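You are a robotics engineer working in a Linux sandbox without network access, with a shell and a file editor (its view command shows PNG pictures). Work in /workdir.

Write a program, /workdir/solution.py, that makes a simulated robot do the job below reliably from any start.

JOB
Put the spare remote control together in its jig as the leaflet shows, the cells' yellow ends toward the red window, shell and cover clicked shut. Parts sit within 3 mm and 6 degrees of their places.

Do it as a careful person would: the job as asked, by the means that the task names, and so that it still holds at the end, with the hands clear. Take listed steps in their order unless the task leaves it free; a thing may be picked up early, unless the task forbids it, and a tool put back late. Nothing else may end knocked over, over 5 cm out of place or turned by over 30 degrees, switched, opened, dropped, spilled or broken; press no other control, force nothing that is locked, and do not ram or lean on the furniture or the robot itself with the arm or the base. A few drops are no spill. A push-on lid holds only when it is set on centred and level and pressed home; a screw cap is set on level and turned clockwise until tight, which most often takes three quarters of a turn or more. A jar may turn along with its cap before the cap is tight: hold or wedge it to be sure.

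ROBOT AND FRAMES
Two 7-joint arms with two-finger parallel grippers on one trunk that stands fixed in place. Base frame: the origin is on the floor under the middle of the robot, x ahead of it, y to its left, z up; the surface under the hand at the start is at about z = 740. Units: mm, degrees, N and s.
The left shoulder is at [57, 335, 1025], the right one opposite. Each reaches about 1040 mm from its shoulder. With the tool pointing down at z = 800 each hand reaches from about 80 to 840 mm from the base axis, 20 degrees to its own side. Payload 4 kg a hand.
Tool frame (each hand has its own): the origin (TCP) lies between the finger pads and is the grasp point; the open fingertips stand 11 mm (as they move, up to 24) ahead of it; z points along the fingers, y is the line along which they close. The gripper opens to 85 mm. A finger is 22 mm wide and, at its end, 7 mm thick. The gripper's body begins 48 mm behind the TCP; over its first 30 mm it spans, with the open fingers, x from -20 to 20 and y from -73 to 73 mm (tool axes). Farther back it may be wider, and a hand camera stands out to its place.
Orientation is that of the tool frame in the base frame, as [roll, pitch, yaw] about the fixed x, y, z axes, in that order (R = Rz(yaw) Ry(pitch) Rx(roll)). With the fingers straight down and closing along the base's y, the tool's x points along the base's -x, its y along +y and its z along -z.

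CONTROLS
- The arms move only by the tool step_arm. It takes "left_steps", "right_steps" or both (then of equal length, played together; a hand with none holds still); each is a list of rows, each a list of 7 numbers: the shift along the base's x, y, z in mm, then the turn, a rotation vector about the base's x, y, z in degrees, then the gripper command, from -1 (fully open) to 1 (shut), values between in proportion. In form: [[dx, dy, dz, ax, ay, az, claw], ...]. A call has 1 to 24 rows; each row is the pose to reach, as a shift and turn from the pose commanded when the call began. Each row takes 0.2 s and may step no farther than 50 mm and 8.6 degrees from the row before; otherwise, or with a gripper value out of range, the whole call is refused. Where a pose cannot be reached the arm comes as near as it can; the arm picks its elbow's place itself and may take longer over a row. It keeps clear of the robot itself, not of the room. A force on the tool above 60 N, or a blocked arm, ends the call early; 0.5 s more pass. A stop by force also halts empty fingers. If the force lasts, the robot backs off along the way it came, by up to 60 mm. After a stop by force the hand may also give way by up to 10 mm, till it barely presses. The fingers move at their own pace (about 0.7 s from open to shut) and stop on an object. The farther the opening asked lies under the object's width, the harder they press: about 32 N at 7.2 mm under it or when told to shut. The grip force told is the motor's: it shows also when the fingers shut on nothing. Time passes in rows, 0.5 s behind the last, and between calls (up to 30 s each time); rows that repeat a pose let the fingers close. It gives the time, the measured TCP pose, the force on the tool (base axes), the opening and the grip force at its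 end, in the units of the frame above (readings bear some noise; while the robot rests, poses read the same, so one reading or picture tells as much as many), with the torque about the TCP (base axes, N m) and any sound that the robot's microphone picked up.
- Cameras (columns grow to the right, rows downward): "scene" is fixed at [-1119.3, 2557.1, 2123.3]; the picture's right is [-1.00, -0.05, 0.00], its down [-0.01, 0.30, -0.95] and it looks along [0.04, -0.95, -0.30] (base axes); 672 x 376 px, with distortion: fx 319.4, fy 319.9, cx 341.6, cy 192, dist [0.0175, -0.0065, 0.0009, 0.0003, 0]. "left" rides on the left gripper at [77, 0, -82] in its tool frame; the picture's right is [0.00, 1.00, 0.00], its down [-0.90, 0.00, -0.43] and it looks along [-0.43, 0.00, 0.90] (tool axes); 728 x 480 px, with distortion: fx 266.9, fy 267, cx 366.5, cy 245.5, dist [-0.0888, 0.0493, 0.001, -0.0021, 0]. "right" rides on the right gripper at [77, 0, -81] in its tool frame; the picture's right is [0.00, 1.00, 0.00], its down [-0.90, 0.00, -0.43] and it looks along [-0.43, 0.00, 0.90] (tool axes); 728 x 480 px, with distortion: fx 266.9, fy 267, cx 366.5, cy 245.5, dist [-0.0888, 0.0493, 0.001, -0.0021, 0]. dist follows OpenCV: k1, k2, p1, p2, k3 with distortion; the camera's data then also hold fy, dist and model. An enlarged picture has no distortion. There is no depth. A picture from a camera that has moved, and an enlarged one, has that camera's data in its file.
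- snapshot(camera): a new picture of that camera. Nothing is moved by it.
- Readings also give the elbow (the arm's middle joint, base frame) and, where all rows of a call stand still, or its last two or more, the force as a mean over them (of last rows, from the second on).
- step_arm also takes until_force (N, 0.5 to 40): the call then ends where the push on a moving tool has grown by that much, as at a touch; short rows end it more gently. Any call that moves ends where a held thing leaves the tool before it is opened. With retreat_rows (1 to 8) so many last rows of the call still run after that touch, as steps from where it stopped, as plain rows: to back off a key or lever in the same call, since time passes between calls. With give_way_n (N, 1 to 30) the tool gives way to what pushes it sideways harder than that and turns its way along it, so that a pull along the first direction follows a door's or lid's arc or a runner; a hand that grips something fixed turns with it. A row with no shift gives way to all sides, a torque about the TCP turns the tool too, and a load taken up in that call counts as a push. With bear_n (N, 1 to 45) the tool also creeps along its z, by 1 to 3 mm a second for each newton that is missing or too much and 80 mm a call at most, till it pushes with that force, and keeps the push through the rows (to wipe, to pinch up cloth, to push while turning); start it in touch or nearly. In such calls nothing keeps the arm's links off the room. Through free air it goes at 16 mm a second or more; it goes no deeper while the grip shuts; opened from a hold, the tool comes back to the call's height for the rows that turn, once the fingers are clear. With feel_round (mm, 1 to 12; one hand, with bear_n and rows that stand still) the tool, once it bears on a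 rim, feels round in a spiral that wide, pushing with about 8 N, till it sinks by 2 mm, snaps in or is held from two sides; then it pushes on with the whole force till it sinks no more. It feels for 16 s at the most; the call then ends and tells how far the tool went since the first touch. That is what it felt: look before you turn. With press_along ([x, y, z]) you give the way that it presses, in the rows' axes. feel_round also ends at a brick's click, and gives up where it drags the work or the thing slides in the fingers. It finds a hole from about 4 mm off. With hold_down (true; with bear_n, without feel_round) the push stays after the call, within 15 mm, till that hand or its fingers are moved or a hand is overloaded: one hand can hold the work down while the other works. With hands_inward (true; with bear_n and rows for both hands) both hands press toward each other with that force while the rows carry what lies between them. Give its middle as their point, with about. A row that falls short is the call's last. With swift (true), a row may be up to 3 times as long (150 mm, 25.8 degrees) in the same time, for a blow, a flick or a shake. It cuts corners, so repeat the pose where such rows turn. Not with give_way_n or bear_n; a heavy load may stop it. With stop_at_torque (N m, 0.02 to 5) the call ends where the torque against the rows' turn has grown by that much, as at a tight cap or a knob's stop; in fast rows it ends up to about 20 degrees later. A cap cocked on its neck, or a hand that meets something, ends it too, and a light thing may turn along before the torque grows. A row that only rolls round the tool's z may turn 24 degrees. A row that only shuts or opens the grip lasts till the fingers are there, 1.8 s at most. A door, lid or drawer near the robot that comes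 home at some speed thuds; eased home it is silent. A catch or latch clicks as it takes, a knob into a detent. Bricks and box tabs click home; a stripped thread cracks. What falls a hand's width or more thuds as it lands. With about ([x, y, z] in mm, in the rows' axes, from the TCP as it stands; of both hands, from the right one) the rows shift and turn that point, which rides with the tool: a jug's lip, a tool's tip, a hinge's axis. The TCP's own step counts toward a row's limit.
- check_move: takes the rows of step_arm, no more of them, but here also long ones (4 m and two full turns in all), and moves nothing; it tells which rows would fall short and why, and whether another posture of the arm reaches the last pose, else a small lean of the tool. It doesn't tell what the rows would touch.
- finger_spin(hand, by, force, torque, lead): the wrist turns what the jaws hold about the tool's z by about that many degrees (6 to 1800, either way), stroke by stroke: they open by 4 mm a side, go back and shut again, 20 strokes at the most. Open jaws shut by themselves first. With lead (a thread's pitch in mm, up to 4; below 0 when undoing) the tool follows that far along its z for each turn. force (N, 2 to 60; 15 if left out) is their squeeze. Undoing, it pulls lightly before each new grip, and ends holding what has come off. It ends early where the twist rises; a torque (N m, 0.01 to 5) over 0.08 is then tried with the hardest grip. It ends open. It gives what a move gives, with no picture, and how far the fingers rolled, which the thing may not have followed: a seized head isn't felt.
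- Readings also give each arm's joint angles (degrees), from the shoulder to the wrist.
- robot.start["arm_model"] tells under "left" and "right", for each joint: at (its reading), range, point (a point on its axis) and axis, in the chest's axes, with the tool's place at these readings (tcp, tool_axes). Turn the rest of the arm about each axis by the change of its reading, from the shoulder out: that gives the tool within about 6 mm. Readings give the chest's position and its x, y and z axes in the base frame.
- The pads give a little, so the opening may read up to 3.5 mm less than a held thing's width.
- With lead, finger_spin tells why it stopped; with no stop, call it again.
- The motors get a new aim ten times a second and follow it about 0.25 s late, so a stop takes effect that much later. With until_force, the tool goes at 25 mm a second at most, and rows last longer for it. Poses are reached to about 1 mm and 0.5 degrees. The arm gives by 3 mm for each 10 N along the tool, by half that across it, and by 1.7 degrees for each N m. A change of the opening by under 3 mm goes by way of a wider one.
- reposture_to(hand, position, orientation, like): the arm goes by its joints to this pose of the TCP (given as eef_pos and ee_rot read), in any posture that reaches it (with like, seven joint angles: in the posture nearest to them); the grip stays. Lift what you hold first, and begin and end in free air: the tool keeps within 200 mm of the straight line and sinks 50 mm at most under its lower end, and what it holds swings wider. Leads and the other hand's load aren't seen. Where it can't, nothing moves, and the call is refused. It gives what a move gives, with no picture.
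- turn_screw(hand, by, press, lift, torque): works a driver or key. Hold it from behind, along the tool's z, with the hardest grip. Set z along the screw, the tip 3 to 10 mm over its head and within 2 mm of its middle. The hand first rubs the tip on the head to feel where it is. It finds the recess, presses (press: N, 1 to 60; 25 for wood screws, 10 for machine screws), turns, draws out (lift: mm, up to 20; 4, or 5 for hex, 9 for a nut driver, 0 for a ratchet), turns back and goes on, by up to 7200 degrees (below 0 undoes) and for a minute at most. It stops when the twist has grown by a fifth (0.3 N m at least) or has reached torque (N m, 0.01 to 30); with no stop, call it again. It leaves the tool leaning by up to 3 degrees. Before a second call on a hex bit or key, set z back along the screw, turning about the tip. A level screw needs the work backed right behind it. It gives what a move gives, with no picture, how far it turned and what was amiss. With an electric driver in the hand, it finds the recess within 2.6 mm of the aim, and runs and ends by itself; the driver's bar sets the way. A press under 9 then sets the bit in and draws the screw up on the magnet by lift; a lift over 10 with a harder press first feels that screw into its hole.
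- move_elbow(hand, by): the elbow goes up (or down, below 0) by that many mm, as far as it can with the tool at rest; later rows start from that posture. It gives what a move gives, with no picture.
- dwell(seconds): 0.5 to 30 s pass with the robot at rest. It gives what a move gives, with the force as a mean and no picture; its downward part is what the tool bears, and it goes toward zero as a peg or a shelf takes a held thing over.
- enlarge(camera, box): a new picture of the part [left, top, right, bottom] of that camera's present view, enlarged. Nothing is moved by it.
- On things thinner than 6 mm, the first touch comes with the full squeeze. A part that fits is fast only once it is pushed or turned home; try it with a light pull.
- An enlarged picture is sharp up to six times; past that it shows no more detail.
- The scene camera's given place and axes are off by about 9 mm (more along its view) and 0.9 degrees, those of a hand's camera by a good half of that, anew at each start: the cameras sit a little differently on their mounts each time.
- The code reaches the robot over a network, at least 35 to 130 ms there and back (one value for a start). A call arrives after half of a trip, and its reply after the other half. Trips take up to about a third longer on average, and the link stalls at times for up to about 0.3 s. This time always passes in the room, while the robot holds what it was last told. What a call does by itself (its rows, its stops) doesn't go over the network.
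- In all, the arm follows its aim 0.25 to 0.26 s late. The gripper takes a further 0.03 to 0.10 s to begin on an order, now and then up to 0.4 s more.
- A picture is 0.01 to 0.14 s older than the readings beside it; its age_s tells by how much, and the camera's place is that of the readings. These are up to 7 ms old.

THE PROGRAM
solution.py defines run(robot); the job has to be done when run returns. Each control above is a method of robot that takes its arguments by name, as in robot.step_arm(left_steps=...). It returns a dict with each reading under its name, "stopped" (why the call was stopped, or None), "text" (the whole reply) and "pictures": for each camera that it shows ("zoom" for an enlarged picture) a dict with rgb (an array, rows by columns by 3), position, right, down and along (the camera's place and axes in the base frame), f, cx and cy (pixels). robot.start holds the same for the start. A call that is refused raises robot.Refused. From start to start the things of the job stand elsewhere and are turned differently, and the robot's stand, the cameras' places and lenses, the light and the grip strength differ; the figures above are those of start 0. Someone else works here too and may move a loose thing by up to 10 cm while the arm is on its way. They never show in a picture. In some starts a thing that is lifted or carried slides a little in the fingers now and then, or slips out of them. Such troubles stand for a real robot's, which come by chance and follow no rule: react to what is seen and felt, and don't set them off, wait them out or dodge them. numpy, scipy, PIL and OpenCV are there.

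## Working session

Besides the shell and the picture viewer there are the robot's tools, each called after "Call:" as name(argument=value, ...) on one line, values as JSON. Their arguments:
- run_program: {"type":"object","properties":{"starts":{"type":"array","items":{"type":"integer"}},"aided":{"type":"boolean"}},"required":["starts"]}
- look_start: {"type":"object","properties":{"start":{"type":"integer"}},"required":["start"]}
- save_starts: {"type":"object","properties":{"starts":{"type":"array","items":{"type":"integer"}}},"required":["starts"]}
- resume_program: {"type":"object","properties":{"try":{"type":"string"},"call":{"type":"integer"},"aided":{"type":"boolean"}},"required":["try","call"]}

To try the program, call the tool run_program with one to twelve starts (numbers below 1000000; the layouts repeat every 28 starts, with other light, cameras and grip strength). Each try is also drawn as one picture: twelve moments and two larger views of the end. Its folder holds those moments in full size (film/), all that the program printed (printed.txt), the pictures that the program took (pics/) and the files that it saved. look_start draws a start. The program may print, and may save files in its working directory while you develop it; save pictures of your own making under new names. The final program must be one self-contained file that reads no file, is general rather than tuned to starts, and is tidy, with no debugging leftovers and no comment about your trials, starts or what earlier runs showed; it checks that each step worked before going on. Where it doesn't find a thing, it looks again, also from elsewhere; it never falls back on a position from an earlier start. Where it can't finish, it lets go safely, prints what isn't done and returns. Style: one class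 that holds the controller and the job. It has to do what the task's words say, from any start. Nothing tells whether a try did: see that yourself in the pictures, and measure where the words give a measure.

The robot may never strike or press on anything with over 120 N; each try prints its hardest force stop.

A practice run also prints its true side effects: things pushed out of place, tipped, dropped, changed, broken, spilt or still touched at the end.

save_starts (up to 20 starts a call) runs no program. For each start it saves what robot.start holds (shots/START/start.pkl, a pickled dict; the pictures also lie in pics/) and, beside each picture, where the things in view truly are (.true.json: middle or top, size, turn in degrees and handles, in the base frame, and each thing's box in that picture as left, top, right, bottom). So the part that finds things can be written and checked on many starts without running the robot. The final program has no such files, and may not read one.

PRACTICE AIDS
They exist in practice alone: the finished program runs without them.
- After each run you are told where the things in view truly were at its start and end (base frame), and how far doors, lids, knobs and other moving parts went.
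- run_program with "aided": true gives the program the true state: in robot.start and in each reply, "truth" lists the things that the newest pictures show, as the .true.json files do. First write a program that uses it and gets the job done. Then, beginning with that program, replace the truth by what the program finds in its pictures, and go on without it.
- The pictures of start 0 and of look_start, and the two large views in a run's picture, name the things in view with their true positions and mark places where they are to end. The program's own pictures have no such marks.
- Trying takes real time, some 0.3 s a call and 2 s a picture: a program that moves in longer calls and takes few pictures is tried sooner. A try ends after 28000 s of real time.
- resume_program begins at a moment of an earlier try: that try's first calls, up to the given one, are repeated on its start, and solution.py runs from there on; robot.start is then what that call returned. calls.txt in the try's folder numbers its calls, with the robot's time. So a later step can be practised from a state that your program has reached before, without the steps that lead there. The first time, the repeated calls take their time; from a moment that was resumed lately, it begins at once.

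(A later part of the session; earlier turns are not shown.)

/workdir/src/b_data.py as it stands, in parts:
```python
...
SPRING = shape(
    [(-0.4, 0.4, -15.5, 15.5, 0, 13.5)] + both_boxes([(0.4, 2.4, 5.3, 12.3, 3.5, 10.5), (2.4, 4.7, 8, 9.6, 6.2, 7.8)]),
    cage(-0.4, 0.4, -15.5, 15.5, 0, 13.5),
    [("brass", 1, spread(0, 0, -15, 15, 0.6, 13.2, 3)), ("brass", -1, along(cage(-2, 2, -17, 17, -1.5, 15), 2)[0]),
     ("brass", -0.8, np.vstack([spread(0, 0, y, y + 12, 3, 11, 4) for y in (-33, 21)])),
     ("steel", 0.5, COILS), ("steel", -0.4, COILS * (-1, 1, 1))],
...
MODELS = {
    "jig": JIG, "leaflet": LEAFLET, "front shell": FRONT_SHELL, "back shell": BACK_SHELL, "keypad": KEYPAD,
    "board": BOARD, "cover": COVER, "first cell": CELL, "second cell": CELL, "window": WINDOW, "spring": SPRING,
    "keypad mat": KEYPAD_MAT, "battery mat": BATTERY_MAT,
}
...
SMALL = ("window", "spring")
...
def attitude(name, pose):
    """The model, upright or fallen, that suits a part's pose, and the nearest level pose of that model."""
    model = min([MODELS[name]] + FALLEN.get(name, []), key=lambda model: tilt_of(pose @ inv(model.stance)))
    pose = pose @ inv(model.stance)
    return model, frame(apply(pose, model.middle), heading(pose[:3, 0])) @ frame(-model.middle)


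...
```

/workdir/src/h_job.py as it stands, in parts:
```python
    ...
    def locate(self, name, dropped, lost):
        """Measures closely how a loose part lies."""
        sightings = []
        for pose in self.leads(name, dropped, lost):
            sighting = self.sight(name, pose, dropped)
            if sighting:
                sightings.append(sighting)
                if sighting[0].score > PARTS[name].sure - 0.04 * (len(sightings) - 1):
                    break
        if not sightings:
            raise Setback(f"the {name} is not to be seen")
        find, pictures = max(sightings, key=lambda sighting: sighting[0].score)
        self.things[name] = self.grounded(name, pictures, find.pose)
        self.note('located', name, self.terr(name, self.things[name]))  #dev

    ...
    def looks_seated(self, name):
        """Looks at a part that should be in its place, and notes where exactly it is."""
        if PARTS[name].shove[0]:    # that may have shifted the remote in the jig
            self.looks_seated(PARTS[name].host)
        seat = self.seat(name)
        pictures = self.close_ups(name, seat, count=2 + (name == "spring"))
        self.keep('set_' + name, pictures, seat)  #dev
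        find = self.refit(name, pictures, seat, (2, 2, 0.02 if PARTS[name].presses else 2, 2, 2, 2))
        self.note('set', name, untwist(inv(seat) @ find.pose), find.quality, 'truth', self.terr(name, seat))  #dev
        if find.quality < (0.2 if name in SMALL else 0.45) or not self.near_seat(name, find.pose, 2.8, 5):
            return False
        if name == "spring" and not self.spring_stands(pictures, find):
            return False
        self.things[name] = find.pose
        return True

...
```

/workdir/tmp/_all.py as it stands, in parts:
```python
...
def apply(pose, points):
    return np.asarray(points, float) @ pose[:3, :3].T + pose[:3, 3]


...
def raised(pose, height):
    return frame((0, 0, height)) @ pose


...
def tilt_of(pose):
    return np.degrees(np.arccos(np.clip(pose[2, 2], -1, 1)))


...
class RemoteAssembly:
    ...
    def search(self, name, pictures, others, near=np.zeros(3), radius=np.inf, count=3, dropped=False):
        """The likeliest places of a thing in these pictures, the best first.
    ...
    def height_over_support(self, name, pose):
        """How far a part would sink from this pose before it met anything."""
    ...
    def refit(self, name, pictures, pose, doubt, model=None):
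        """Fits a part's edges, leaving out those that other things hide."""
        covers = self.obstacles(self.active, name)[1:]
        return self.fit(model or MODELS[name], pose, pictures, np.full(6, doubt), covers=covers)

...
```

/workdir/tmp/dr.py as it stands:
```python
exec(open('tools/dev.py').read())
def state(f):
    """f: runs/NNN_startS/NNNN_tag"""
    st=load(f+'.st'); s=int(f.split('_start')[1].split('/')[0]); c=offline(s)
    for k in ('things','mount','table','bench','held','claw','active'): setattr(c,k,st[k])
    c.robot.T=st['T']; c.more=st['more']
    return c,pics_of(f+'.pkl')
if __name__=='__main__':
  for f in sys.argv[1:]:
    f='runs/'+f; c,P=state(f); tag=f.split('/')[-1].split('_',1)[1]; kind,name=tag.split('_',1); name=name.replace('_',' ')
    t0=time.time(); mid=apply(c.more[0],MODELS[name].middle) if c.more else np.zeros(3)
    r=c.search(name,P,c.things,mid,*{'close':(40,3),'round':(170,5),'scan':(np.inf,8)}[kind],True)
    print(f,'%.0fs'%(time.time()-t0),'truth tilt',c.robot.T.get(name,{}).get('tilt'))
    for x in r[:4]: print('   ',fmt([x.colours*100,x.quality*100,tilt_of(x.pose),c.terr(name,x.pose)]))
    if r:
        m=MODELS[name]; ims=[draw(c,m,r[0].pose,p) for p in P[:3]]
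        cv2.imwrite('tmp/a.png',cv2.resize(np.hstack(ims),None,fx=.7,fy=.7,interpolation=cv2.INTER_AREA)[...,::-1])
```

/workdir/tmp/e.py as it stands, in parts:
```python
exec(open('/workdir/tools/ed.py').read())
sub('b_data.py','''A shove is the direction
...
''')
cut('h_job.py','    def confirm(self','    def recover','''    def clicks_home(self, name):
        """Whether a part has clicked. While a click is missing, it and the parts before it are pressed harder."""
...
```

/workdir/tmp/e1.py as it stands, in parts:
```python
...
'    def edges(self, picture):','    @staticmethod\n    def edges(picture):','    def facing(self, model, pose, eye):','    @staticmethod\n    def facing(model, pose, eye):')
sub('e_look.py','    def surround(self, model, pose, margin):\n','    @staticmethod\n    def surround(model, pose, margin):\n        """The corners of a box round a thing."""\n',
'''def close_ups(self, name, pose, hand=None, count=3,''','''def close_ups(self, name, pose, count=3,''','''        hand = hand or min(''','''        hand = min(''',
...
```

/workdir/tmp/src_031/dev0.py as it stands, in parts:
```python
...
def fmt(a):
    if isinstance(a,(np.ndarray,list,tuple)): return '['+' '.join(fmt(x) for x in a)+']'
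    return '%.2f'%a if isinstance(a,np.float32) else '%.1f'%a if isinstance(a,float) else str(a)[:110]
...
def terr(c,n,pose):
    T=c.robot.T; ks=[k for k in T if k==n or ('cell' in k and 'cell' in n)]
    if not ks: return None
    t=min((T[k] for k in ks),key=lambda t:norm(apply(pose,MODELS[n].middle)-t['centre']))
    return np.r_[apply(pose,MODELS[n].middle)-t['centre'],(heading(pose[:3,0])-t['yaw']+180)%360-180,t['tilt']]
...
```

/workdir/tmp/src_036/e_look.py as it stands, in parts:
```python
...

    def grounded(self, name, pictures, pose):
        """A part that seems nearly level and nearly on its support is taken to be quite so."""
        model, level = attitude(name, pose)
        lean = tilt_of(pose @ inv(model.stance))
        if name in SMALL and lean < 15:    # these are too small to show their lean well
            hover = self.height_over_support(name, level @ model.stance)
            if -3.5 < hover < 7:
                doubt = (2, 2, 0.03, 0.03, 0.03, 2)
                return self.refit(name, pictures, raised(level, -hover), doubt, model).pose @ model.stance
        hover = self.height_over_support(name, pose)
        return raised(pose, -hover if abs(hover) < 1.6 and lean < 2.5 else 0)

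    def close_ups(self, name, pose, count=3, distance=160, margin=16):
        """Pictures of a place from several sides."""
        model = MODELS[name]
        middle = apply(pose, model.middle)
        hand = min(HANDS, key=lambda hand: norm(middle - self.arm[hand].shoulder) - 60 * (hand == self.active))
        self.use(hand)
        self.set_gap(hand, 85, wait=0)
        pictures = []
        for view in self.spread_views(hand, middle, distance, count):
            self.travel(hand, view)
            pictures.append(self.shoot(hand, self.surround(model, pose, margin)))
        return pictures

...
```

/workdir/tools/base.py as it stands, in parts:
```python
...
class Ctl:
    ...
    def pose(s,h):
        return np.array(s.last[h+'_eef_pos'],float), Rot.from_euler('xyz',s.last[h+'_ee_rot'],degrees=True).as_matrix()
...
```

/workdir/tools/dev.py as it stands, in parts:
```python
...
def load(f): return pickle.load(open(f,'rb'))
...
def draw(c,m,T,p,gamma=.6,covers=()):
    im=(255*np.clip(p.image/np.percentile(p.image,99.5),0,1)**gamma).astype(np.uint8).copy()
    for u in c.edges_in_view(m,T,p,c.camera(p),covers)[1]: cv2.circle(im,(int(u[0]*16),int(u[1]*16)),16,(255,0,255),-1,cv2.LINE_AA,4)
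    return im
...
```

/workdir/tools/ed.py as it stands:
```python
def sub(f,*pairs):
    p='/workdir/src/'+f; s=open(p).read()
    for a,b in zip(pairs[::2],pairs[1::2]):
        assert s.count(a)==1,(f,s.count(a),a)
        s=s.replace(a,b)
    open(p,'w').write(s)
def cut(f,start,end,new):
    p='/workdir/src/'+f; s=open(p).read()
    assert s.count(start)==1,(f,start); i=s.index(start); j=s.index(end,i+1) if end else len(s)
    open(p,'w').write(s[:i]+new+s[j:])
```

```bash
cd /workdir; export OMP_NUM_THREADS=1; cat > tmp/sp1.py <<'E'
exec(open('tmp/dr.py').read().split("if __name__")[0])
rows=[]
for f in ('runs/038_start30/0109_close_spring','runs/038_start33/0137_close_spring'):
    c,P=state(f); mid=apply(c.more[0],SPRING.middle)
    r=c.search('spring',P,c.things,mid,25,3,False)
    for x in r: print(fmt([x.score*100,x.colours*100,x.quality*100,tilt_of(x.pose),c.terr('spring',x.pose)]))
    model,level=attitude('spring',r[0].pose); hover=c.height_over_support('spring',level@model.stance)
    g=c.refit('spring',P,raised(level,-hover),(2,2,.03,.03,.03,2),model); print('level',hover,g.quality,fmt(c.terr('spring',g.pose)))
    for T in (r[0].pose,g.pose):
        rows.append(np.hstack([draw(c,SPRING,T,p)[90:390,164:564] for p in P]))
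cv2.imwrite('tmp/a.png',np.vstack(rows)[...,::-1])
E
python3 tmp/sp1.py
```

```text
[57.4 94.9 31.81 17.8 [-0.5 -0.1 5.9 -0.3 0.0]]
[57.3 97.7 28.78 13.2 [-1.2 -1.0 0.8 -0.7 0.0]]
[50.3 87.9 24.75 17.5 [-0.9 -1.6 1.2 -1.6 0.0]]
level 6.125081185596741 0.3486708 [-0.6 0.4 -0.2 1.1 0.0]
[59.3 101.4 29.15 15.6 [-0.5 1.0 5.2 -0.5 0.0]]
[54.6 98.3 22.88 16.1 [-1.6 1.7 1.4 -0.5 0.0]]
[45.1 55.0 38.85 3.1 [-1.4 -0.2 -7.9 177.4 0.0]]
level 5.420304855129416 0.36766148 [-0.2 0.3 -0.3 -0.4 0.0]
```

View /workdir/tmp/a.png

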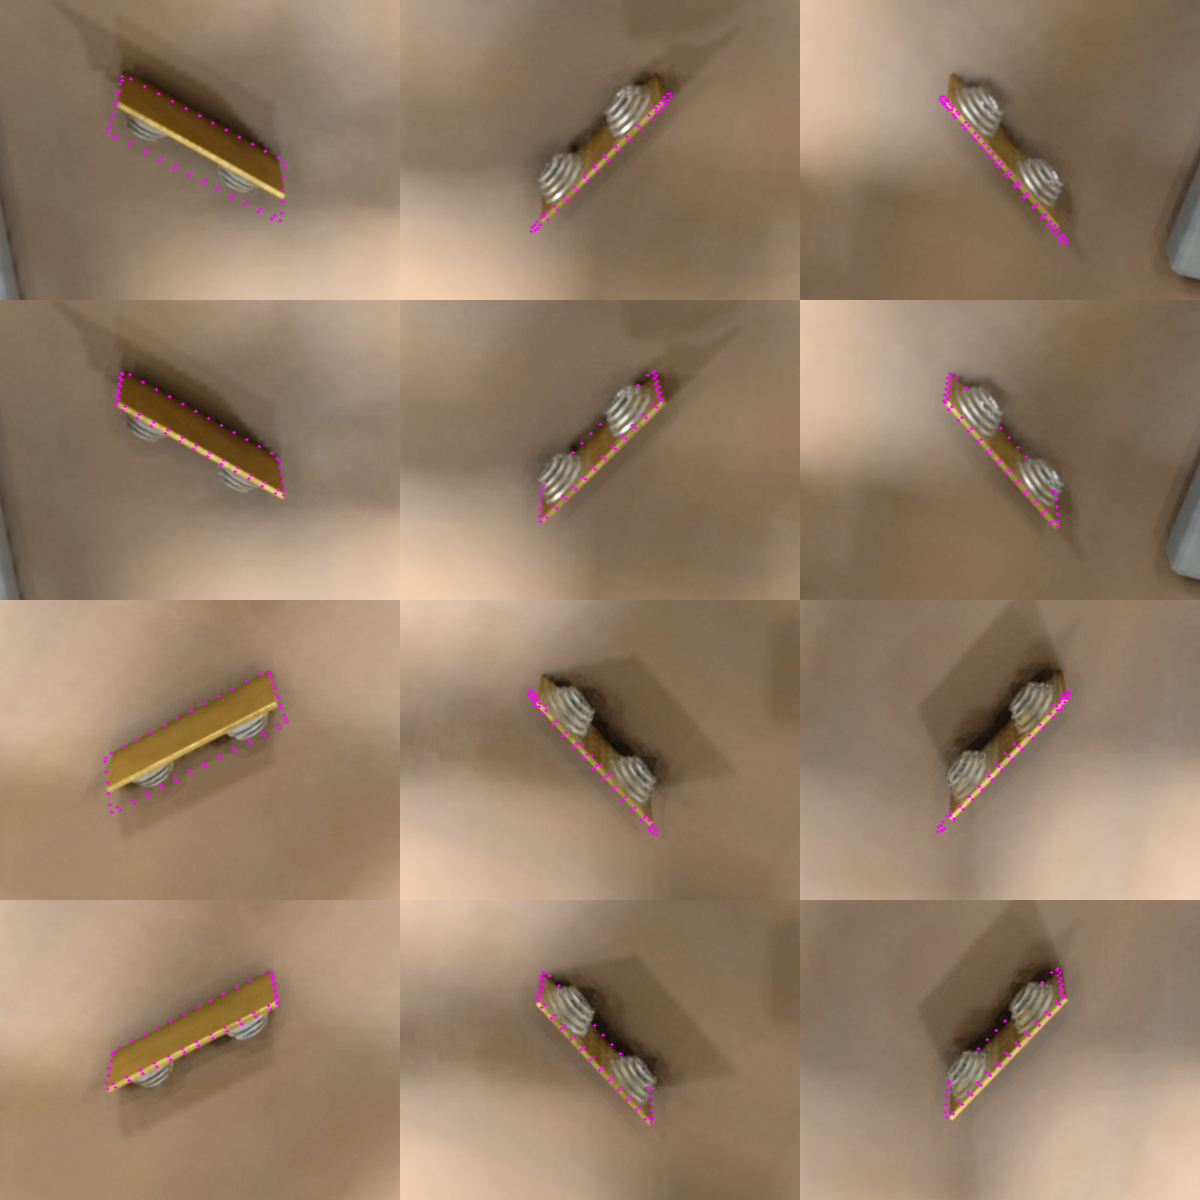

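```bash
cd /workdir; export OMP_NUM_THREADS=1; cat > tmp/sp2.py <<'E'
exec(open('tmp/dr.py').read().split("if __name__")[0])
files=sorted(glob.glob('runs/0[23]*/*close_spring.st'))[int(sys.argv[1])::2]
for f in files:
    f=f[:-3]
    try: c,P=state(f)
    except Exception as e: continue
    if 'spring' not in c.robot.T: continue
    c.things.pop('spring',None)
    mid=apply(c.more[0],SPRING.middle); t=c.robot.T['spring']
    if norm(mid-t['centre'])>25: continue
    r=c.search('spring',P,c.things,mid,25+15*(t['tilt']>5),3,t['tilt']>5)
    if not r: continue
    x=r[0]; model,level=attitude('spring',x.pose); hover=c.height_over_support('spring',level@model.stance); lean=tilt_of(x.pose@inv(model.stance))
    g=c.refit('spring',P,raised(level,-hover),(2,2,.03,.03,.03,2),model); q=c.refit('spring',P,x.pose@inv(model.stance),2,model).quality
    print(f[5:22],'lean %.0f hover %.1f q %.2f %.2f level q %.2f'%(lean,hover,x.quality,q,g.quality),fmt(c.terr('spring',x.pose)),fmt(c.terr('spring',g.pose@model.stance)),flush=True)
E
(timeout 500 python3 tmp/sp2.py 0 > tmp/sp2a.txt 2>&1 &) ; timeout 500 python3 tmp/sp2.py 1 > tmp/sp2b.txt 2>&1; sleep 20; cat tmp/sp2a.txt tmp/sp2b.txt | sort -k3 -n
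```

```text
025_start38/0399_ lean 0 hover 1.1 q 0.51 0.51 level q 0.45 [-0.1 -0.0 0.9 -0.1 0.0] [-0.1 0.1 -0.3 0.1 0.0]
025_start40/0374_ lean 0 hover 1.2 q 0.48 0.48 level q 0.43 [-0.1 -0.6 1.0 0.5 0.0] [0.2 -0.6 -0.2 0.6 0.0]
025_start41/0372_ lean 0 hover 0.4 q 0.48 0.49 level q 0.38 [-0.1 -0.2 0.2 0.1 0.0] [-0.0 -0.1 -0.2 0.5 0.0]
030_start67/0251_ lean 0 hover 2.0 q 0.48 0.48 level q 0.26 [-0.3 0.6 1.8 -0.1 0.0] [-0.4 0.3 -0.3 0.2 0.0]
038_start31/0114_ lean 0 hover 2.0 q 0.48 0.49 level q 0.35 [0.1 -0.6 1.7 0.6 0.0] [-0.0 -0.5 -0.2 0.6 0.0]
038_start31/0245_ lean 0 hover 0.8 q 0.39 0.40 level q 0.47 [0.2 0.1 0.4 -50.6 90.0] [0.4 0.3 -0.4 31.0 90.0]
020_start28/0292_ lean 1 hover 0.7 q 0.49 0.47 level q 0.37 [-0.2 -0.8 0.4 0.2 0.0] [0.2 -0.8 -0.2 0.4 0.0]
020_start28/0314_ lean 1 hover 1.2 q 0.43 0.49 level q 0.38 [-0.1 -0.2 1.0 0.2 0.0] [0.1 -0.2 -0.3 0.5 0.0]
025_start42/0586_ lean 1 hover 3.6 q 0.46 0.45 level q 0.39 [-0.3 -0.9 3.3 0.1 0.0] [-0.9 0.2 -0.3 -0.5 0.0]
028_start44/0469_ lean 1 hover 1.9 q 0.52 0.53 level q 0.50 [0.4 0.2 1.7 -0.3 0.0] [0.1 0.5 -0.2 -0.0 0.0]
028_start44/0501_ lean 1 hover -0.1 q 0.45 0.45 level q 0.45 [0.1 -0.2 0.3 -163.0 90.0] [0.1 -0.2 0.5 -137.5 90.0]
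028_start44/0515_ lean 1 hover -0.2 q 0.37 0.37 level q 0.36 [-0.1 0.5 0.2 -124.5 90.0] [-0.1 0.6 0.4 -120.7 90.0]
028_start44/0650_ lean 1 hover 1.5 q 0.52 0.49 level q 0.51 [0.2 0.2 1.3 -0.5 0.0] [-0.1 0.6 -0.2 -0.5 0.0]
038_start28/0136_ lean 1 hover 0.4 q 0.46 0.47 level q 0.49 [0.3 -0.9 0.1 0.4 0.0] [0.2 -0.9 -0.2 0.4 0.0]
038_start28/0160_ lean 1 hover 0.8 q 0.52 0.53 level q 0.46 [0.1 0.3 0.6 0.7 0.0] [0.1 0.3 -0.2 1.0 0.0]
038_start34/0103_ lean 1 hover 0.9 q 0.40 0.39 level q 0.32 [0.0 -0.5 0.6 0.3 0.0] [0.2 -0.2 -0.2 -0.0 0.0]
038_start35/0110_ lean 1 hover -0.1 q 0.45 0.45 level q 0.41 [-0.2 -0.5 -0.4 0.4 0.0] [-0.2 -0.5 -0.3 0.2 0.0]
020_start30/0314_ lean 2 hover 2.5 q 0.38 0.39 level q 0.35 [-0.4 -0.0 2.3 0.8 0.0] [-0.3 0.0 -0.2 0.9 0.0]
020_start32/0337_ lean 2 hover -1.3 q 0.41 0.41 level q 0.38 [0.3 -0.3 -1.5 0.0 0.0] [0.4 -0.2 -0.3 1.0 0.0]
025_start37/0498_ lean 2 hover 1.4 q 0.46 0.47 level q 0.36 [-0.1 -0.7 1.2 -0.4 0.0] [0.1 -0.8 -0.2 -0.2 0.0]
025_start37/0576_ lean 2 hover 0.7 q 0.38 0.35 level q 0.34 [0.3 -0.3 0.2 105.1 90.0] [0.3 -0.3 -0.4 117.2 90.0]
025_start42/0568_ lean 2 hover 1.0 q 0.36 0.39 level q 0.33 [-0.3 -0.9 0.8 1.7 0.0] [-0.5 -0.8 -0.2 1.1 0.0]
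028_start44/0390_ lean 2 hover 4.8 q 0.36 0.37 level q 0.31 [0.5 -0.4 4.5 -0.8 0.0] [0.2 -0.3 -0.2 -1.4 0.0]
028_start44/0437_ lean 2 hover 1.1 q 0.54 0.53 level q 0.55 [0.9 -0.2 0.6 74.3 90.0] [0.6 -0.1 -0.4 40.0 90.0]
028_start44/0566_ lean 2 hover 1.9 q 0.52 0.51 level q 0.47 [1.1 0.5 1.5 12.4 90.0] [0.2 0.4 -0.4 54.7 90.0]
028_start44/0590_ lean 2 hover 1.3 q 0.44 0.46 level q 0.52 [0.1 0.0 0.9 59.4 90.0] [-0.3 0.1 -0.4 40.5 90.0]
028_start44/0621_ lean 2 hover 1.4 q 0.50 0.55 level q 0.56 [-0.5 -0.4 1.1 1.0 0.0] [-0.7 0.1 -0.2 -0.1 0.0]
030_start47/0517_ lean 2 hover 1.6 q 0.53 0.51 level q 0.41 [-0.2 -0.2 1.3 1.5 0.0] [0.0 -0.1 -0.2 1.3 0.0]
030_start49/0360_ lean 2 hover 0.5 q 0.55 0.57 level q 0.50 [-0.3 -0.9 0.3 -0.1 0.0] [-0.4 -0.9 -0.3 -0.0 0.0]
030_start50/0261_ lean 2 hover 1.5 q 0.44 0.47 level q 0.38 [0.2 -0.2 1.2 0.7 0.0] [0.1 -0.1 -0.2 1.1 0.0]
025_start41/0507_ lean 3 hover 1.1 q 0.57 0.53 level q 0.51 [-0.0 0.0 0.8 0.3 0.0] [-0.1 -0.0 -0.2 -0.4 0.0]
028_start44/0410_ lean 3 hover -1.2 q 0.48 0.49 level q 0.32 [0.6 0.5 -1.6 1.3 90.0] [0.7 0.1 -0.5 -30.7 90.0]
028_start44/0542_ lean 3 hover -0.1 q 0.50 0.51 level q 0.49 [-0.4 0.4 -0.6 53.8 90.0] [0.4 0.9 -0.4 -7.1 90.0]
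030_start47/0340_ lean 3 hover 1.3 q 0.47 0.45 level q 0.42 [-0.8 -0.5 1.1 0.3 0.0] [-0.6 -0.5 -0.2 0.3 0.0]
030_start47/0488_ lean 3 hover 1.7 q 0.54 0.56 level q 0.51 [0.4 -0.4 1.2 80.9 90.0] [0.3 -0.1 -0.5 -90.8 90.0]
030_start70/0297_ lean 3 hover 1.1 q 0.40 0.37 level q 0.36 [-0.0 -0.7 0.9 -1.1 0.0] [0.0 -0.8 -0.2 -0.5 0.0]
038_start31/0274_ lean 3 hover 2.2 q 0.55 0.57 level q 0.44 [-0.1 -0.7 1.9 0.5 0.0] [0.2 -0.7 -0.3 1.0 0.0]
028_start46/0460_ lean 4 hover 1.8 q 0.39 0.41 level q 0.31 [0.0 0.0 1.5 -0.6 0.0] [0.0 0.3 -0.3 -0.4 0.0]
030_start47/0399_ lean 4 hover 0.3 q 0.58 0.61 level q 0.41 [0.1 0.4 -0.1 162.2 90.0] [0.2 0.3 -0.4 143.0 90.0]
038_start31/0213_ lean 4 hover 1.4 q 0.55 0.56 level q 0.46 [0.5 0.0 1.0 -41.8 90.0] [0.2 -0.4 -0.5 -87.9 90.0]
038_start32/0155_ lean 4 hover 1.4 q 0.34 0.36 level q 0.32 [-0.5 -0.6 1.1 0.2 0.0] [-0.5 -0.6 -0.2 -0.4 0.0]
030_start52/0315_ lean 5 hover 1.9 q 0.47 0.48 level q 0.39 [0.4 0.2 1.6 -0.2 0.0] [0.1 -0.2 -0.3 -0.4 0.0]
038_start31/0221_ lean 5 hover 1.2 q 0.61 0.64 level q 0.46 [0.4 -0.8 0.8 167.5 90.0] [0.1 -0.6 -0.4 -61.2 90.0]
025_start38/0370_ lean 6 hover 2.2 q 0.52 0.54 level q 0.52 [-0.9 0.1 2.0 0.3 0.0] [0.2 0.4 -0.2 -0.7 0.0]
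030_start48/0316_ lean 8 hover 2.5 q 0.37 0.43 level q 0.33 [-0.6 -0.1 2.3 0.1 0.0] [-0.4 0.2 -0.2 0.9 0.0]
030_start49/0336_ lean 14 hover 0.7 q 0.35 0.35 level q 0.40 [-1.5 -0.2 0.5 0.7 0.0] [-0.5 1.1 -0.2 0.1 0.0]
038_start33/0137_ lean 16 hover 5.4 q 0.29 0.30 level q 0.37 [-0.5 1.0 5.2 -0.5 0.0] [-0.2 0.3 -0.3 -0.4 0.0]
038_start30/0109_ lean 18 hover 6.1 q 0.32 0.32 level q 0.35 [-0.5 -0.1 5.9 -0.3 0.0] [-0.6 0.4 -0.2 1.1 0.0]
028_start45/0455_ lean 25 hover 0.4 q 0.33 0.31 level q 0.18 [-2.6 -1.4 1.1 5.2 17.0] [-1.3 -1.9 0.7 6.3 17.0]
```

```bash
cd /workdir; export OMP_NUM_THREADS=1; python3 - <<'E'
exec(open('tools/ed.py').read())
cut('e_look.py','    def grounded(','    def close_ups(','''    def grounded(self, name, pictures, find):
        """The pose of a find. One that seems nearly level and nearly on its support is taken to be quite so."""
        model, level = attitude(name, find.pose)
        lean, hover = tilt_of(find.pose @ inv(model.stance)), self.height_over_support(name, level @ model.stance)
        if name in SMALL and -3.5 < hover < 8:    # these are too small to show their lean well
            resting = self.refit(name, pictures, raised(level, -hover), (2, 2, 0.03, 0.03, 0.03, 2), model)
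            if lean < 15 or resting.quality > find.quality - 0.03:
                return resting.pose @ model.stance
        hover = self.height_over_support(name, find.pose)
        return raised(find.pose, -hover if abs(hover) < 1.6 and lean < 2.5 else 0)

''')
sub('h_job.py','self.grounded(name, pictures, find.pose)','self.grounded(name, pictures, find)',
 '# that may have shifted the remote in the jig','# a shove may shift the whole remote in the jig')
E
grep -n "grounded" src/*.py
cat > tmp/sp3.py <<'E'
exec(open('tmp/dr.py').read().split("if __name__")[0])
for f,name in [('runs/038_start30/0109_close_spring','spring'),('runs/038_start33/0137_close_spring','spring'),('runs/028_start45/0455_close_spring','spring')]+[(g[:-3],'window') for g in sorted(glob.glob('runs/0[23]*/*close_window.st'))[-12:]]:
    c,P=state(f); c.things.pop(name,None); mid=apply(c.more[0],MODELS[name].middle)
    r=c.search(name,P,c.things,mid,25,3,False)
    if r: print(f,fmt(c.terr(name,r[0].pose)),fmt(c.terr(name,c.grounded(name,P,r[0]))))
E
python3 tmp/sp3.py; tools/final.sh; mkdir -p tmp/src_039; cp src/[a-h]_*.py tmp/src_039/
```

```text
src/e_look.py:128:    def grounded(self, name, pictures, find):
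src/h_job.py:104:        self.things[name] = self.grounded(name, pictures, find)
runs/038_start30/0109_close_spring [-0.5 -0.1 5.9 -0.3 0.0] [-0.6 0.4 -0.2 1.1 0.0]
runs/038_start33/0137_close_spring [-0.5 1.0 5.2 -0.5 0.0] [-0.2 0.3 -0.3 -0.4 0.0]
runs/028_start45/0455_close_spring [-0.2 -0.9 1.6 1.4 17.0] [-0.2 -0.8 0.7 1.5 17.0]
runs/028_start46/0265_close_window [-0.2 -0.7 0.5 179.7 0.0] [-0.2 -0.7 0.5 179.6 0.0]
runs/028_start46/0294_close_window [-0.6 -0.0 -0.3 179.6 0.0] [-0.6 -0.3 0.5 179.6 0.0]
runs/030_start47/0178_close_window [0.1 -0.4 0.2 -179.5 0.0] [-0.0 -0.1 0.5 -180.0 0.0]
runs/030_start47/0207_close_window [0.0 -1.3 -1.1 160.5 90.0] [0.0 -1.3 -1.1 160.5 90.0]
runs/030_start47/0237_close_window [-0.1 0.5 -0.3 0.1 0.0] [-0.3 0.4 0.5 0.4 0.0]
runs/030_start48/0218_close_window [-0.1 -0.1 0.9 -0.0 0.0] [-0.3 0.1 0.5 0.3 0.0]
runs/030_start49/0181_close_window [0.1 -0.3 -1.5 0.5 0.0] [-0.1 -0.1 0.5 0.2 0.0]
runs/030_start50/0183_close_window [-0.5 -0.2 -0.0 179.6 0.0] [-0.5 -0.2 0.5 179.8 0.0]
runs/030_start52/0234_close_window [0.4 -0.1 -1.3 -0.2 0.0] [0.3 0.6 0.5 -0.3 0.0]
runs/030_start67/0174_close_window [0.2 -1.1 -0.2 -179.9 0.0] [0.9 -1.0 0.5 -179.9 0.0]
runs/030_start70/0196_close_window [-0.1 0.4 0.4 -0.3 0.0] [0.2 0.2 0.5 -0.1 0.0]
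runs/030_start70/0211_close_window [0.0 0.3 -0.4 -179.9 0.0] [0.0 0.2 0.5 -179.9 0.0]
unused run
unused __init__
1628 lines []
```

Call:
run_program(starts=[147,148,149,150,151,152,153])

```text
start 147: the program ran to its end; ended at 908 s after 420 calls; force stops 0; side effects: none; picture: runs/039_start147/film.png
truly, at the start (base frame, mm): front shell middle [582.0, 320.0, 757.0], turned -93.0 degrees; rubber keypad middle [661.0, 300.0, 757.0], turned -93.0 degrees; green circuit board middle [744.0, 108.0, 750.0], turned 72.0 degrees; red window middle [595.0, -315.0, 755.0], turned -90.0 degrees; spring contact middle [517.0, -136.0, 747.0], turned -29.0 degrees; back shell middle [750.0, -280.0, 759.0], turned -90.0 degrees; battery cell middle [716.0, -149.0, 750.0], turned -82.0 degrees; battery cell middle [461.0, -304.0, 747.0], turned -54.0 degrees; battery cover middle [531.0, -384.0, 746.0], turned -63.0 degrees; keypad mat middle [662.0, 316.0, 746.0], turned -93.0 degrees; battery mat middle [670.0, -280.0, 753.0], turned -90.0 degrees; remote jig middle [630.0, 0.0, 755.0], turned -90.0 degrees
truly, at the end (base frame, mm): front shell middle [630.0, 0.0, 760.0], turned -90.0 degrees; rubber keypad middle [630.0, -16.0, 757.0], turned -91.0 degrees; green circuit board middle [631.0, 3.0, 767.0], turned -90.0 degrees; red window middle [629.0, -85.0, 769.0], turned -91.0 degrees; spring contact middle [630.0, 84.0, 772.0], turned -91.0 degrees; back shell middle [630.0, 0.0, 773.0], turned -90.0 degrees; battery cell middle [639.0, 56.0, 773.0], turned -90.0 degrees; battery cell middle [622.0, 56.0, 773.0], turned -90.0 degrees; battery cover middle [630.0, 59.0, 779.0], turned -90.0 degrees; keypad mat middle [662.0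, 316.0, 746.0], turned -93.0 degrees; battery mat middle [670.0, -280.0, 753.0], turned -90.0 degrees
The remote control is assembled.

start 148: the program ran to its end; ended at 1007 s after 459 calls; force stops 0; side effects: none; picture: runs/039_start148/film.png
truly, at the start (base frame, mm): front shell middle [578.0, 224.0, 757.0], turned -87.0 degrees; rubber keypad middle [659.0, 213.0, 757.0], turned -87.0 degrees; green circuit board middle [759.0, 105.0, 754.0], turned -89.0 degrees; red window middle [595.0, -365.0, 755.0], turned -90.0 degrees; spring contact middle [752.0, -324.0, 752.0], turned 52.0 degrees; back shell middle [532.0, -145.0, 753.0], turned 84.0 degrees; battery cell middle [482.0, -364.0, 747.0], turned -132.0 degrees; battery cell middle [472.0, -97.0, 747.0], turned -89.0 degrees; battery cover middle [695.0, -473.0, 746.0], turned 168.0 degrees; keypad mat middle [658.0, 228.0, 746.0], turned -87.0 degrees; battery mat middle [670.0, -330.0, 753.0], turned -90.0 degrees; remote jig middle [630.0, -50.0, 755.0], turned -90.0 degrees
truly, at the end (base frame, mm): front shell middle [630.0, -51.0, 760.0], turned -90.0 degrees; rubber keypad middle [630.0, -67.0, 757.0], turned -90.0 degrees; green circuit board middle [630.0, -47.0, 767.0], turned -90.0 degrees; red window middle [630.0, -135.0, 769.0], turned -90.0 degrees; spring contact middle [629.0, 34.0, 772.0], turned -90.0 degrees; back shell middle [630.0, -51.0, 773.0], turned -90.0 degrees; battery cell middle [638.0, 6.0, 773.0], turned -90.0 degrees; battery cell middle [621.0, 6.0, 773.0], turned -90.0 degrees; battery cover middle [630.0, 9.0, 779.0], turned 90.0 degrees; battery mat middle [670.0, -330.0, 753.0], turned -90.0 degrees; keypad mat middle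 [658.0, 228.0, 746.0], turned -87.0 degrees
Setback with the cover: it slipped from the fingers
The remote control is assembled.

start 149: the program ran to its end; ended at 1451 s after 656 calls; force stops 0; side effects: none; picture: runs/039_start149/film.png
truly, at the start (base frame, mm): front shell middle [528.0, 259.0, 757.0], turned -89.0 degrees; rubber keypad middle [609.0, 245.0, 757.0], turned -89.0 degrees; green circuit board middle [688.0, 262.0, 760.0], turned -89.0 degrees; red window middle [557.0, -328.0, 755.0], turned -87.0 degrees; spring contact middle [702.0, -82.0, 747.0], turned 8.0 degrees; back shell middle [783.0, -297.0, 754.0], turned 180.0 degrees; battery cell middle [645.0, -251.0, 752.0], turned 178.0 degrees; battery cell middle [680.0, 22.0, 747.0], turned -172.0 degrees; battery cover middle [634.0, -400.0, 750.0], turned -92.0 degrees; keypad mat middle [608.0, 261.0, 746.0], turned -89.0 degrees; remote jig middle [580.0, 0.0, 755.0], turned -90.0 degrees; battery mat middle [630.0, -289.0, 753.0], turned -87.0 degrees
truly, at the end (base frame, mm): front shell middle [580.0, 0.0, 760.0], turned -90.0 degrees; rubber keypad middle [581.0, -16.0, 757.0], turned -90.0 degrees; green circuit board middle [580.0, 3.0, 767.0], turned -90.0 degrees; red window middle [580.0, -85.0, 769.0], turned -90.0 degrees; spring contact middle [581.0, 84.0, 772.0], turned -91.0 degrees; back shell middle [580.0, 0.0, 773.0], turned -90.0 degrees; battery cell middle [572.0, 56.0, 773.0], turned -90.0 degrees; battery cell middle [589.0, 56.0, 773.0], turned -90.0 degrees; battery cover middle [580.0, 59.0, 779.0], turned -90.0 degrees; keypad mat middle [608.0, 261.0, 746.0], turned -89.0 degrees; battery mat middle [630.0, -289.0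, 753.0], turned -87.0 degrees
Setback with the spring: it slipped from the fingers
Setback with the spring: it slipped from the fingers
Setback with the second cell: it slipped from the fingers
The remote control is assembled.

start 150: the program ran to its end; ended at 1249 s after 580 calls; force stops 0; side effects: none; picture: runs/039_start150/film.png
truly, at the start (base frame, mm): front shell middle [622.0, 393.0, 757.0], turned -94.0 degrees; rubber keypad middle [701.0, 372.0, 757.0], turned -94.0 degrees; green circuit board middle [755.0, 257.0, 751.0], turned -3.0 degrees; red window middle [645.0, -215.0, 755.0], turned -90.0 degrees; spring contact middle [800.0, -21.0, 747.0], turned 46.0 degrees; back shell middle [800.0, -180.0, 759.0], turned -90.0 degrees; battery cell middle [605.0, -255.0, 752.0], turned -84.0 degrees; battery cell middle [515.0, -165.0, 747.0], turned 67.0 degrees; battery cover middle [681.0, -442.0, 744.0], turned -48.0 degrees; battery mat middle [720.0, -180.0, 753.0], turned -90.0 degrees; remote jig middle [680.0, 100.0, 755.0], turned -90.0 degrees; keypad mat middle [702.0, 388.0, 746.0], turned -94.0 degrees
truly, at the end (base frame, mm): front shell middle [680.0, 99.0, 760.0], turned -90.0 degrees; rubber keypad middle [681.0, 84.0, 757.0], turned -90.0 degrees; green circuit board middle [681.0, 103.0, 767.0], turned -90.0 degrees; red window middle [681.0, 15.0, 769.0], turned -90.0 degrees; back shell middle [680.0, 99.0, 773.0], turned -90.0 degrees; battery cell middle [689.0, 155.0, 773.0], turned -90.0 degrees; battery cell middle [672.0, 155.0, 773.0], turned -90.0 degrees; battery cover middle [681.0, 159.0, 779.0], turned -90.0 degrees; keypad mat middle [702.0, 388.0, 746.0], turned -94.0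 degrees
Setback with the first cell: it does not sit right
Setback with the first cell: the fingers missed the first cell
The remote control is assembled.

start 151: the program ran to its end; ended at 1247 s after 578 calls; force stops 0; side effects: none; picture: runs/039_start151/film.png
truly, at the start (base frame, mm): front shell middle [631.0, 351.0, 757.0], turned -84.0 degrees; rubber keypad middle [712.0, 345.0, 757.0], turned -84.0 degrees; green circuit board middle [790.0, 369.0, 760.0], turned -84.0 degrees; red window middle [632.0, -270.0, 755.0], turned -87.0 degrees; spring contact middle [584.0, -21.0, 747.0], turned -108.0 degrees; back shell middle [751.0, -200.0, 758.0], turned -169.0 degrees; battery cell middle [590.0, -49.0, 747.0], turned 22.0 degrees; battery cell middle [812.0, -24.0, 747.0], turned 101.0 degrees; battery cover middle [601.0, -379.0, 746.0], turned -143.0 degrees; remote jig middle [680.0, 50.0, 755.0], turned -90.0 degrees; keypad mat middle [711.0, 360.0, 746.0], turned -84.0 degrees; battery mat middle [705.0, -231.0, 753.0], turned -87.0 degrees
truly, at the end (base frame, mm): front shell middle [681.0, 49.0, 760.0], turned -90.0 degrees; rubber keypad middle [681.0, 34.0, 757.0], turned -90.0 degrees; green circuit board middle [681.0, 53.0, 767.0], turned -90.0 degrees; red window middle [681.0, -35.0, 769.0], turned -90.0 degrees; spring contact middle [681.0, 134.0, 772.0], turned -90.0 degrees; back shell middle [681.0, 49.0, 773.0], turned -90.0 degrees; battery cell middle [689.0, 105.0, 773.0], turned -90.0 degrees; battery cover middle [681.0, 109.0, 779.0], turned 90.0 degrees; keypad mat middle [711.0, 360.0, 746.0], turned -84.0 degrees
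Setback with the cover: it slipped from the fingers
Setback with the cover: it slipped from the fingers
The remote control is assembled.

start 152: the program ran to its end; ended at 1571 s after 683 calls; force stops 0; side effects: none; picture: runs/039_start152/film.png
truly, at the start (base frame, mm): front shell middle [640.0, 397.0, 757.0], turned -88.0 degrees; rubber keypad middle [721.0, 384.0, 757.0], turned -88.0 degrees; green circuit board middle [864.0, 448.0, 755.0], turned 19.0 degrees; red window middle [658.0, -207.0, 755.0], turned -92.0 degrees; spring contact middle [636.0, -87.0, 752.0], turned -175.0 degrees; back shell middle [905.0, -218.0, 753.0], turned -64.0 degrees; battery cell middle [535.0, -140.0, 747.0], turned -15.0 degrees; battery cell middle [680.0, -310.0, 750.0], turned 112.0 degrees; battery cover middle [505.0, -270.0, 744.0], turned 41.0 degrees; battery mat middle [734.0, -174.0, 753.0], turned -92.0 degrees; remote jig middle [680.0, 100.0, 755.0], turned -90.0 degrees; keypad mat middle [720.0, 400.0, 746.0], turned -88.0 degrees
truly, at the end (base frame, mm): front shell middle [681.0, 99.0, 760.0], turned -90.0 degrees; rubber keypad middle [680.0, 84.0, 757.0], turned -90.0 degrees; green circuit board middle [680.0, 104.0, 767.0], turned -90.0 degrees; red window middle [680.0, 15.0, 769.0], turned -90.0 degrees; spring contact middle [681.0, 184.0, 772.0], turned -90.0 degrees; back shell middle [681.0, 99.0, 773.0], turned -90.0 degrees; battery cell middle [689.0, 156.0, 773.0], turned -90.0 degrees; battery cell middle [672.0, 156.0, 773.0], turned -90.0 degrees; battery cover middle [681.0, 159.0, 779.0], turned 90.0 degrees; keypad mat middle [720.0, 400.0, 746.0], turned -88.0 degrees
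Setback with the back shell: it slipped from the fingers
Setback with the spring: stopped in row 3 (left hand): the held thing left the tool; the commanded pose is now the measured one
The remote control is assembled.

start 153: the program ran to its end; ended at 946 s after 435 calls; force stops 0; side effects: none; picture: runs/039_start153/film.png
truly, at the start (base frame, mm): front shell middle [540.0, 230.0, 757.0], turned -90.0 degrees; rubber keypad middle [620.0, 214.0, 757.0], turned -90.0 degrees; green circuit board middle [762.0, 282.0, 751.0], turned 122.0 degrees; red window middle [545.0, -350.0, 755.0], turned -90.0 degrees; spring contact middle [476.0, -52.0, 747.0], turned 23.0 degrees; back shell middle [699.0, -315.0, 759.0], turned -90.0 degrees; battery cell middle [414.0, -362.0, 747.0], turned 146.0 degrees; battery cell middle [715.0, 17.0, 747.0], turned 14.0 degrees; battery cover middle [630.0, -290.0, 749.0], turned -85.0 degrees; keypad mat middle [620.0, 230.0, 746.0], turned -90.0 degrees; battery mat middle [619.0, -315.0, 753.0], turned -90.0 degrees; remote jig middle [580.0, -50.0, 755.0], turned -90.0 degrees; remote leaflet middle [877.0, -44.0, 873.0], turned -90.0 degrees
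truly, at the end (base frame, mm): front shell middle [580.0, -51.0, 760.0], turned -90.0 degrees; rubber keypad middle [580.0, -66.0, 757.0], turned -90.0 degrees; green circuit board middle [580.0, -46.0, 767.0], turned -90.0 degrees; red window middle [580.0, -135.0, 769.0], turned -90.0 degrees; spring contact middle [579.0, 34.0, 772.0], turned -91.0 degrees; back shell middle [580.0, -51.0, 773.0], turned -90.0 degrees; battery cell middle [571.0, 6.0, 773.0], turned -90.0 degrees; battery cell middle [589.0, 6.0, 773.0], turned -90.0 degrees; battery cover middle [580.0, 9.0, 779.0], turned -90.0 degrees; battery mat middle [619.0, -315.0, 753.0], turned -90.0 degrees; keypad mat middle [620.0, 230.0, 746.0], turned -90.0 degrees
The remote control is assembled.
```

```bash
cd /workdir; cat > tools/seq.py <<'E'
import glob,sys,json,numpy as np
run=sys.argv[1]
pics=sorted(int(f.split('/')[-1].split('_')[0]) for f in glob.glob(f'runs/{run}/pics/*_zoom.png'))
k=0; n=0; out=[]
for l in open(f'runs/{run}/calls.txt'):
    n+=1
    if 'enlarge' in l:
        j=json.load(open(f'runs/{run}/pics/%03d_zoom.json'%pics[k])); p=np.array(j['position']); a=np.array(j['along'])+np.array(j['right'])*(364-j['cx'])/j['f']+np.array(j['down'])*(240-j['cy'])/j['f']; q=p+a*(775-p[2])/a[2]
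        out.append('+%d %d(%.0f,%.0f)'%(n,pics[k],q[0],q[1])); k+=1; n=0
print(run,' '.join(out[int(sys.argv[2]) if len(sys.argv)>2 else 0:]))
E
python3 tools/seq.py 039_start150 55; python3 tools/seq.py 039_start151 60
```

```text
039_start150 +3 246(803,-188) +6 252(788,-189) +4 256(481,73) +10 267(478,88) +3 270(497,49) +3 274(494,24) +3 277(485,97) +6 283(487,83) +2 286(688,117) +16 302(690,117) +23 326(699,134) +3 330(682,94) +3 333(793,3) +3 336(806,-25) +3 339(785,-31) +3 342(802,-28) +7 350(793,-24) +4 354(480,56) +7 361(469,60) +3 364(481,47) +3 368(493,60) +3 371(477,77) +6 377(489,60) +3 380(665,178) +12 393(682,93) +3 396(689,66) +2 398(677,183) +3 401(682,178) +3 404(684,187) +4 409(596,-260) +3 412(606,-267) +3 415(615,-248) +3 418(606,-225) +6 424(612,-263) +4 429(695,133) +16 445(686,156) +3 448(688,159) +3 451(692,154) +6 458(695,145) +3 461(702,153) +3 464(694,149) +3 467(691,148) +11 479(695,147) +3 482(702,150) +3 485(695,142) +5 490(690,67) +3 493(682,94) +2 495(691,152) +3 498(689,154) +4 503(507,-156) +3 506(523,-155) +3 509(522,-175) +3 512(504,-181) +8 520(511,-161) +4 525(678,138) +15 540(670,131) +3 543(689,92) +3 546(672,160) +3 549(673,154) +4 554(660,-450) +4 558(682,-450) +3 561(699,-434) +3 564(691,-459) +6 570(675,-445) +3 573(482,45) +10 584(458,54) +3 587(492,37) +3 590(495,78) +3 593(472,79) +6 599(484,61) +4 603(687,146) +13 617(672,133) +4 621(689,92) +3 624(680,161) +3 627(683,159)
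039_start151 +3 281(686,39) +3 284(574,-33) +3 288(600,-27) +3 291(589,-0) +4 295(597,-27) +8 303(576,-21) +4 308(660,132) +10 318(680,46) +3 321(692,22) +2 323(681,137) +3 327(679,131) +3 330(685,133) +2 332(593,-39) +3 335(601,-52) +3 338(579,-53) +2 340(576,-53) +6 347(596,-45) +4 351(693,83) +14 366(670,77) +3 369(688,42) +3 372(688,106) +3 375(688,107) +3 378(808,-9) +3 382(812,-28) +3 385(798,-31) +4 389(821,-27) +6 395(810,-30) +4 400(484,15) +7 407(481,5) +3 410(493,15) +3 413(479,36) +5 419(479,6) +7 426(479,28) +3 429(675,86) +30 460(676,84) +15 475(671,77) +3 479(688,41) +3 482(670,105) +3 485(670,106) +4 489(593,-356) +3 492(617,-371) +3 495(607,-394) +3 499(621,-372) +7 506(606,-382) +8 514(550,-272) +3 517(583,-260) +3 520(568,-225) +2 523(610,-339) +3 526(606,-364) +3 529(586,-373) +3 532(628,-376) +6 538(597,-363) +6 544(573,-370) +3 548(607,-378) +3 551(610,-343) +3 554(556,-360) +3 557(591,-357) +3 560(592,-378) +2 562(590,-389) +7 569(575,-376) +3 573(491,8) +6 579(499,12) +3 582(492,34) +3 585(466,42) +4 589(495,10) +7 596(477,20) +4 601(677,127) +16 617(693,22) +3 620(679,46) +3 623(691,108) +3 626(678,106)
```

```bash
cd /workdir; P=runs/039_start150/pics; Q=runs/039_start151/pics; python3 tools/sp.py tmp/a.png 1456 $P/{398,429,451,458,461,464,467,479,482,485,495,498,546,549,624}_zoom.png $Q/{482,485,623}_zoom.png; cat tools/sp.py
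```

```text
# sp.py out.png width files... : montage of png files
import sys,cv2,numpy as np
W=int(sys.argv[2]); ims=[]
for f in sys.argv[3:]:
    im=cv2.imread(f).astype(float)/255
    im=cv2.resize((255*np.clip(im/np.percentile(im,99),0,1)**.7).astype(np.uint8),(W,int(W*.66)),interpolation=cv2.INTER_AREA)
    cv2.putText(im,f.split('runs/')[1][:-4],(4,12),0,.4,(0,0,255)); ims.append(im)
n=max(1,1500//W); ims+=[ims[0]*0]*(-len(ims)%n)
cv2.imwrite(sys.argv[1],np.vstack([np.hstack(ims[k:k+n]) for k in range(0,len(ims),n)]))
```

View /workdir/tmp/a.png

```text
read_image /workdir/tmp/a.png failed: ret.returncode=1, ret.stderr=b'convert: the picture is 1456x17280 pixels; each side may be at most 4096\n'
```

```bash
cd /workdir; P=runs/039_start150/pics; Q=runs/039_start151/pics; python3 tools/sp.py tmp/a.png 370 $P/{398,429,451,458,461,464,467,479,482,485,495,498,546,549,624}_zoom.png $Q/{482,485,623}_zoom.png
```

```text
(no output)
```

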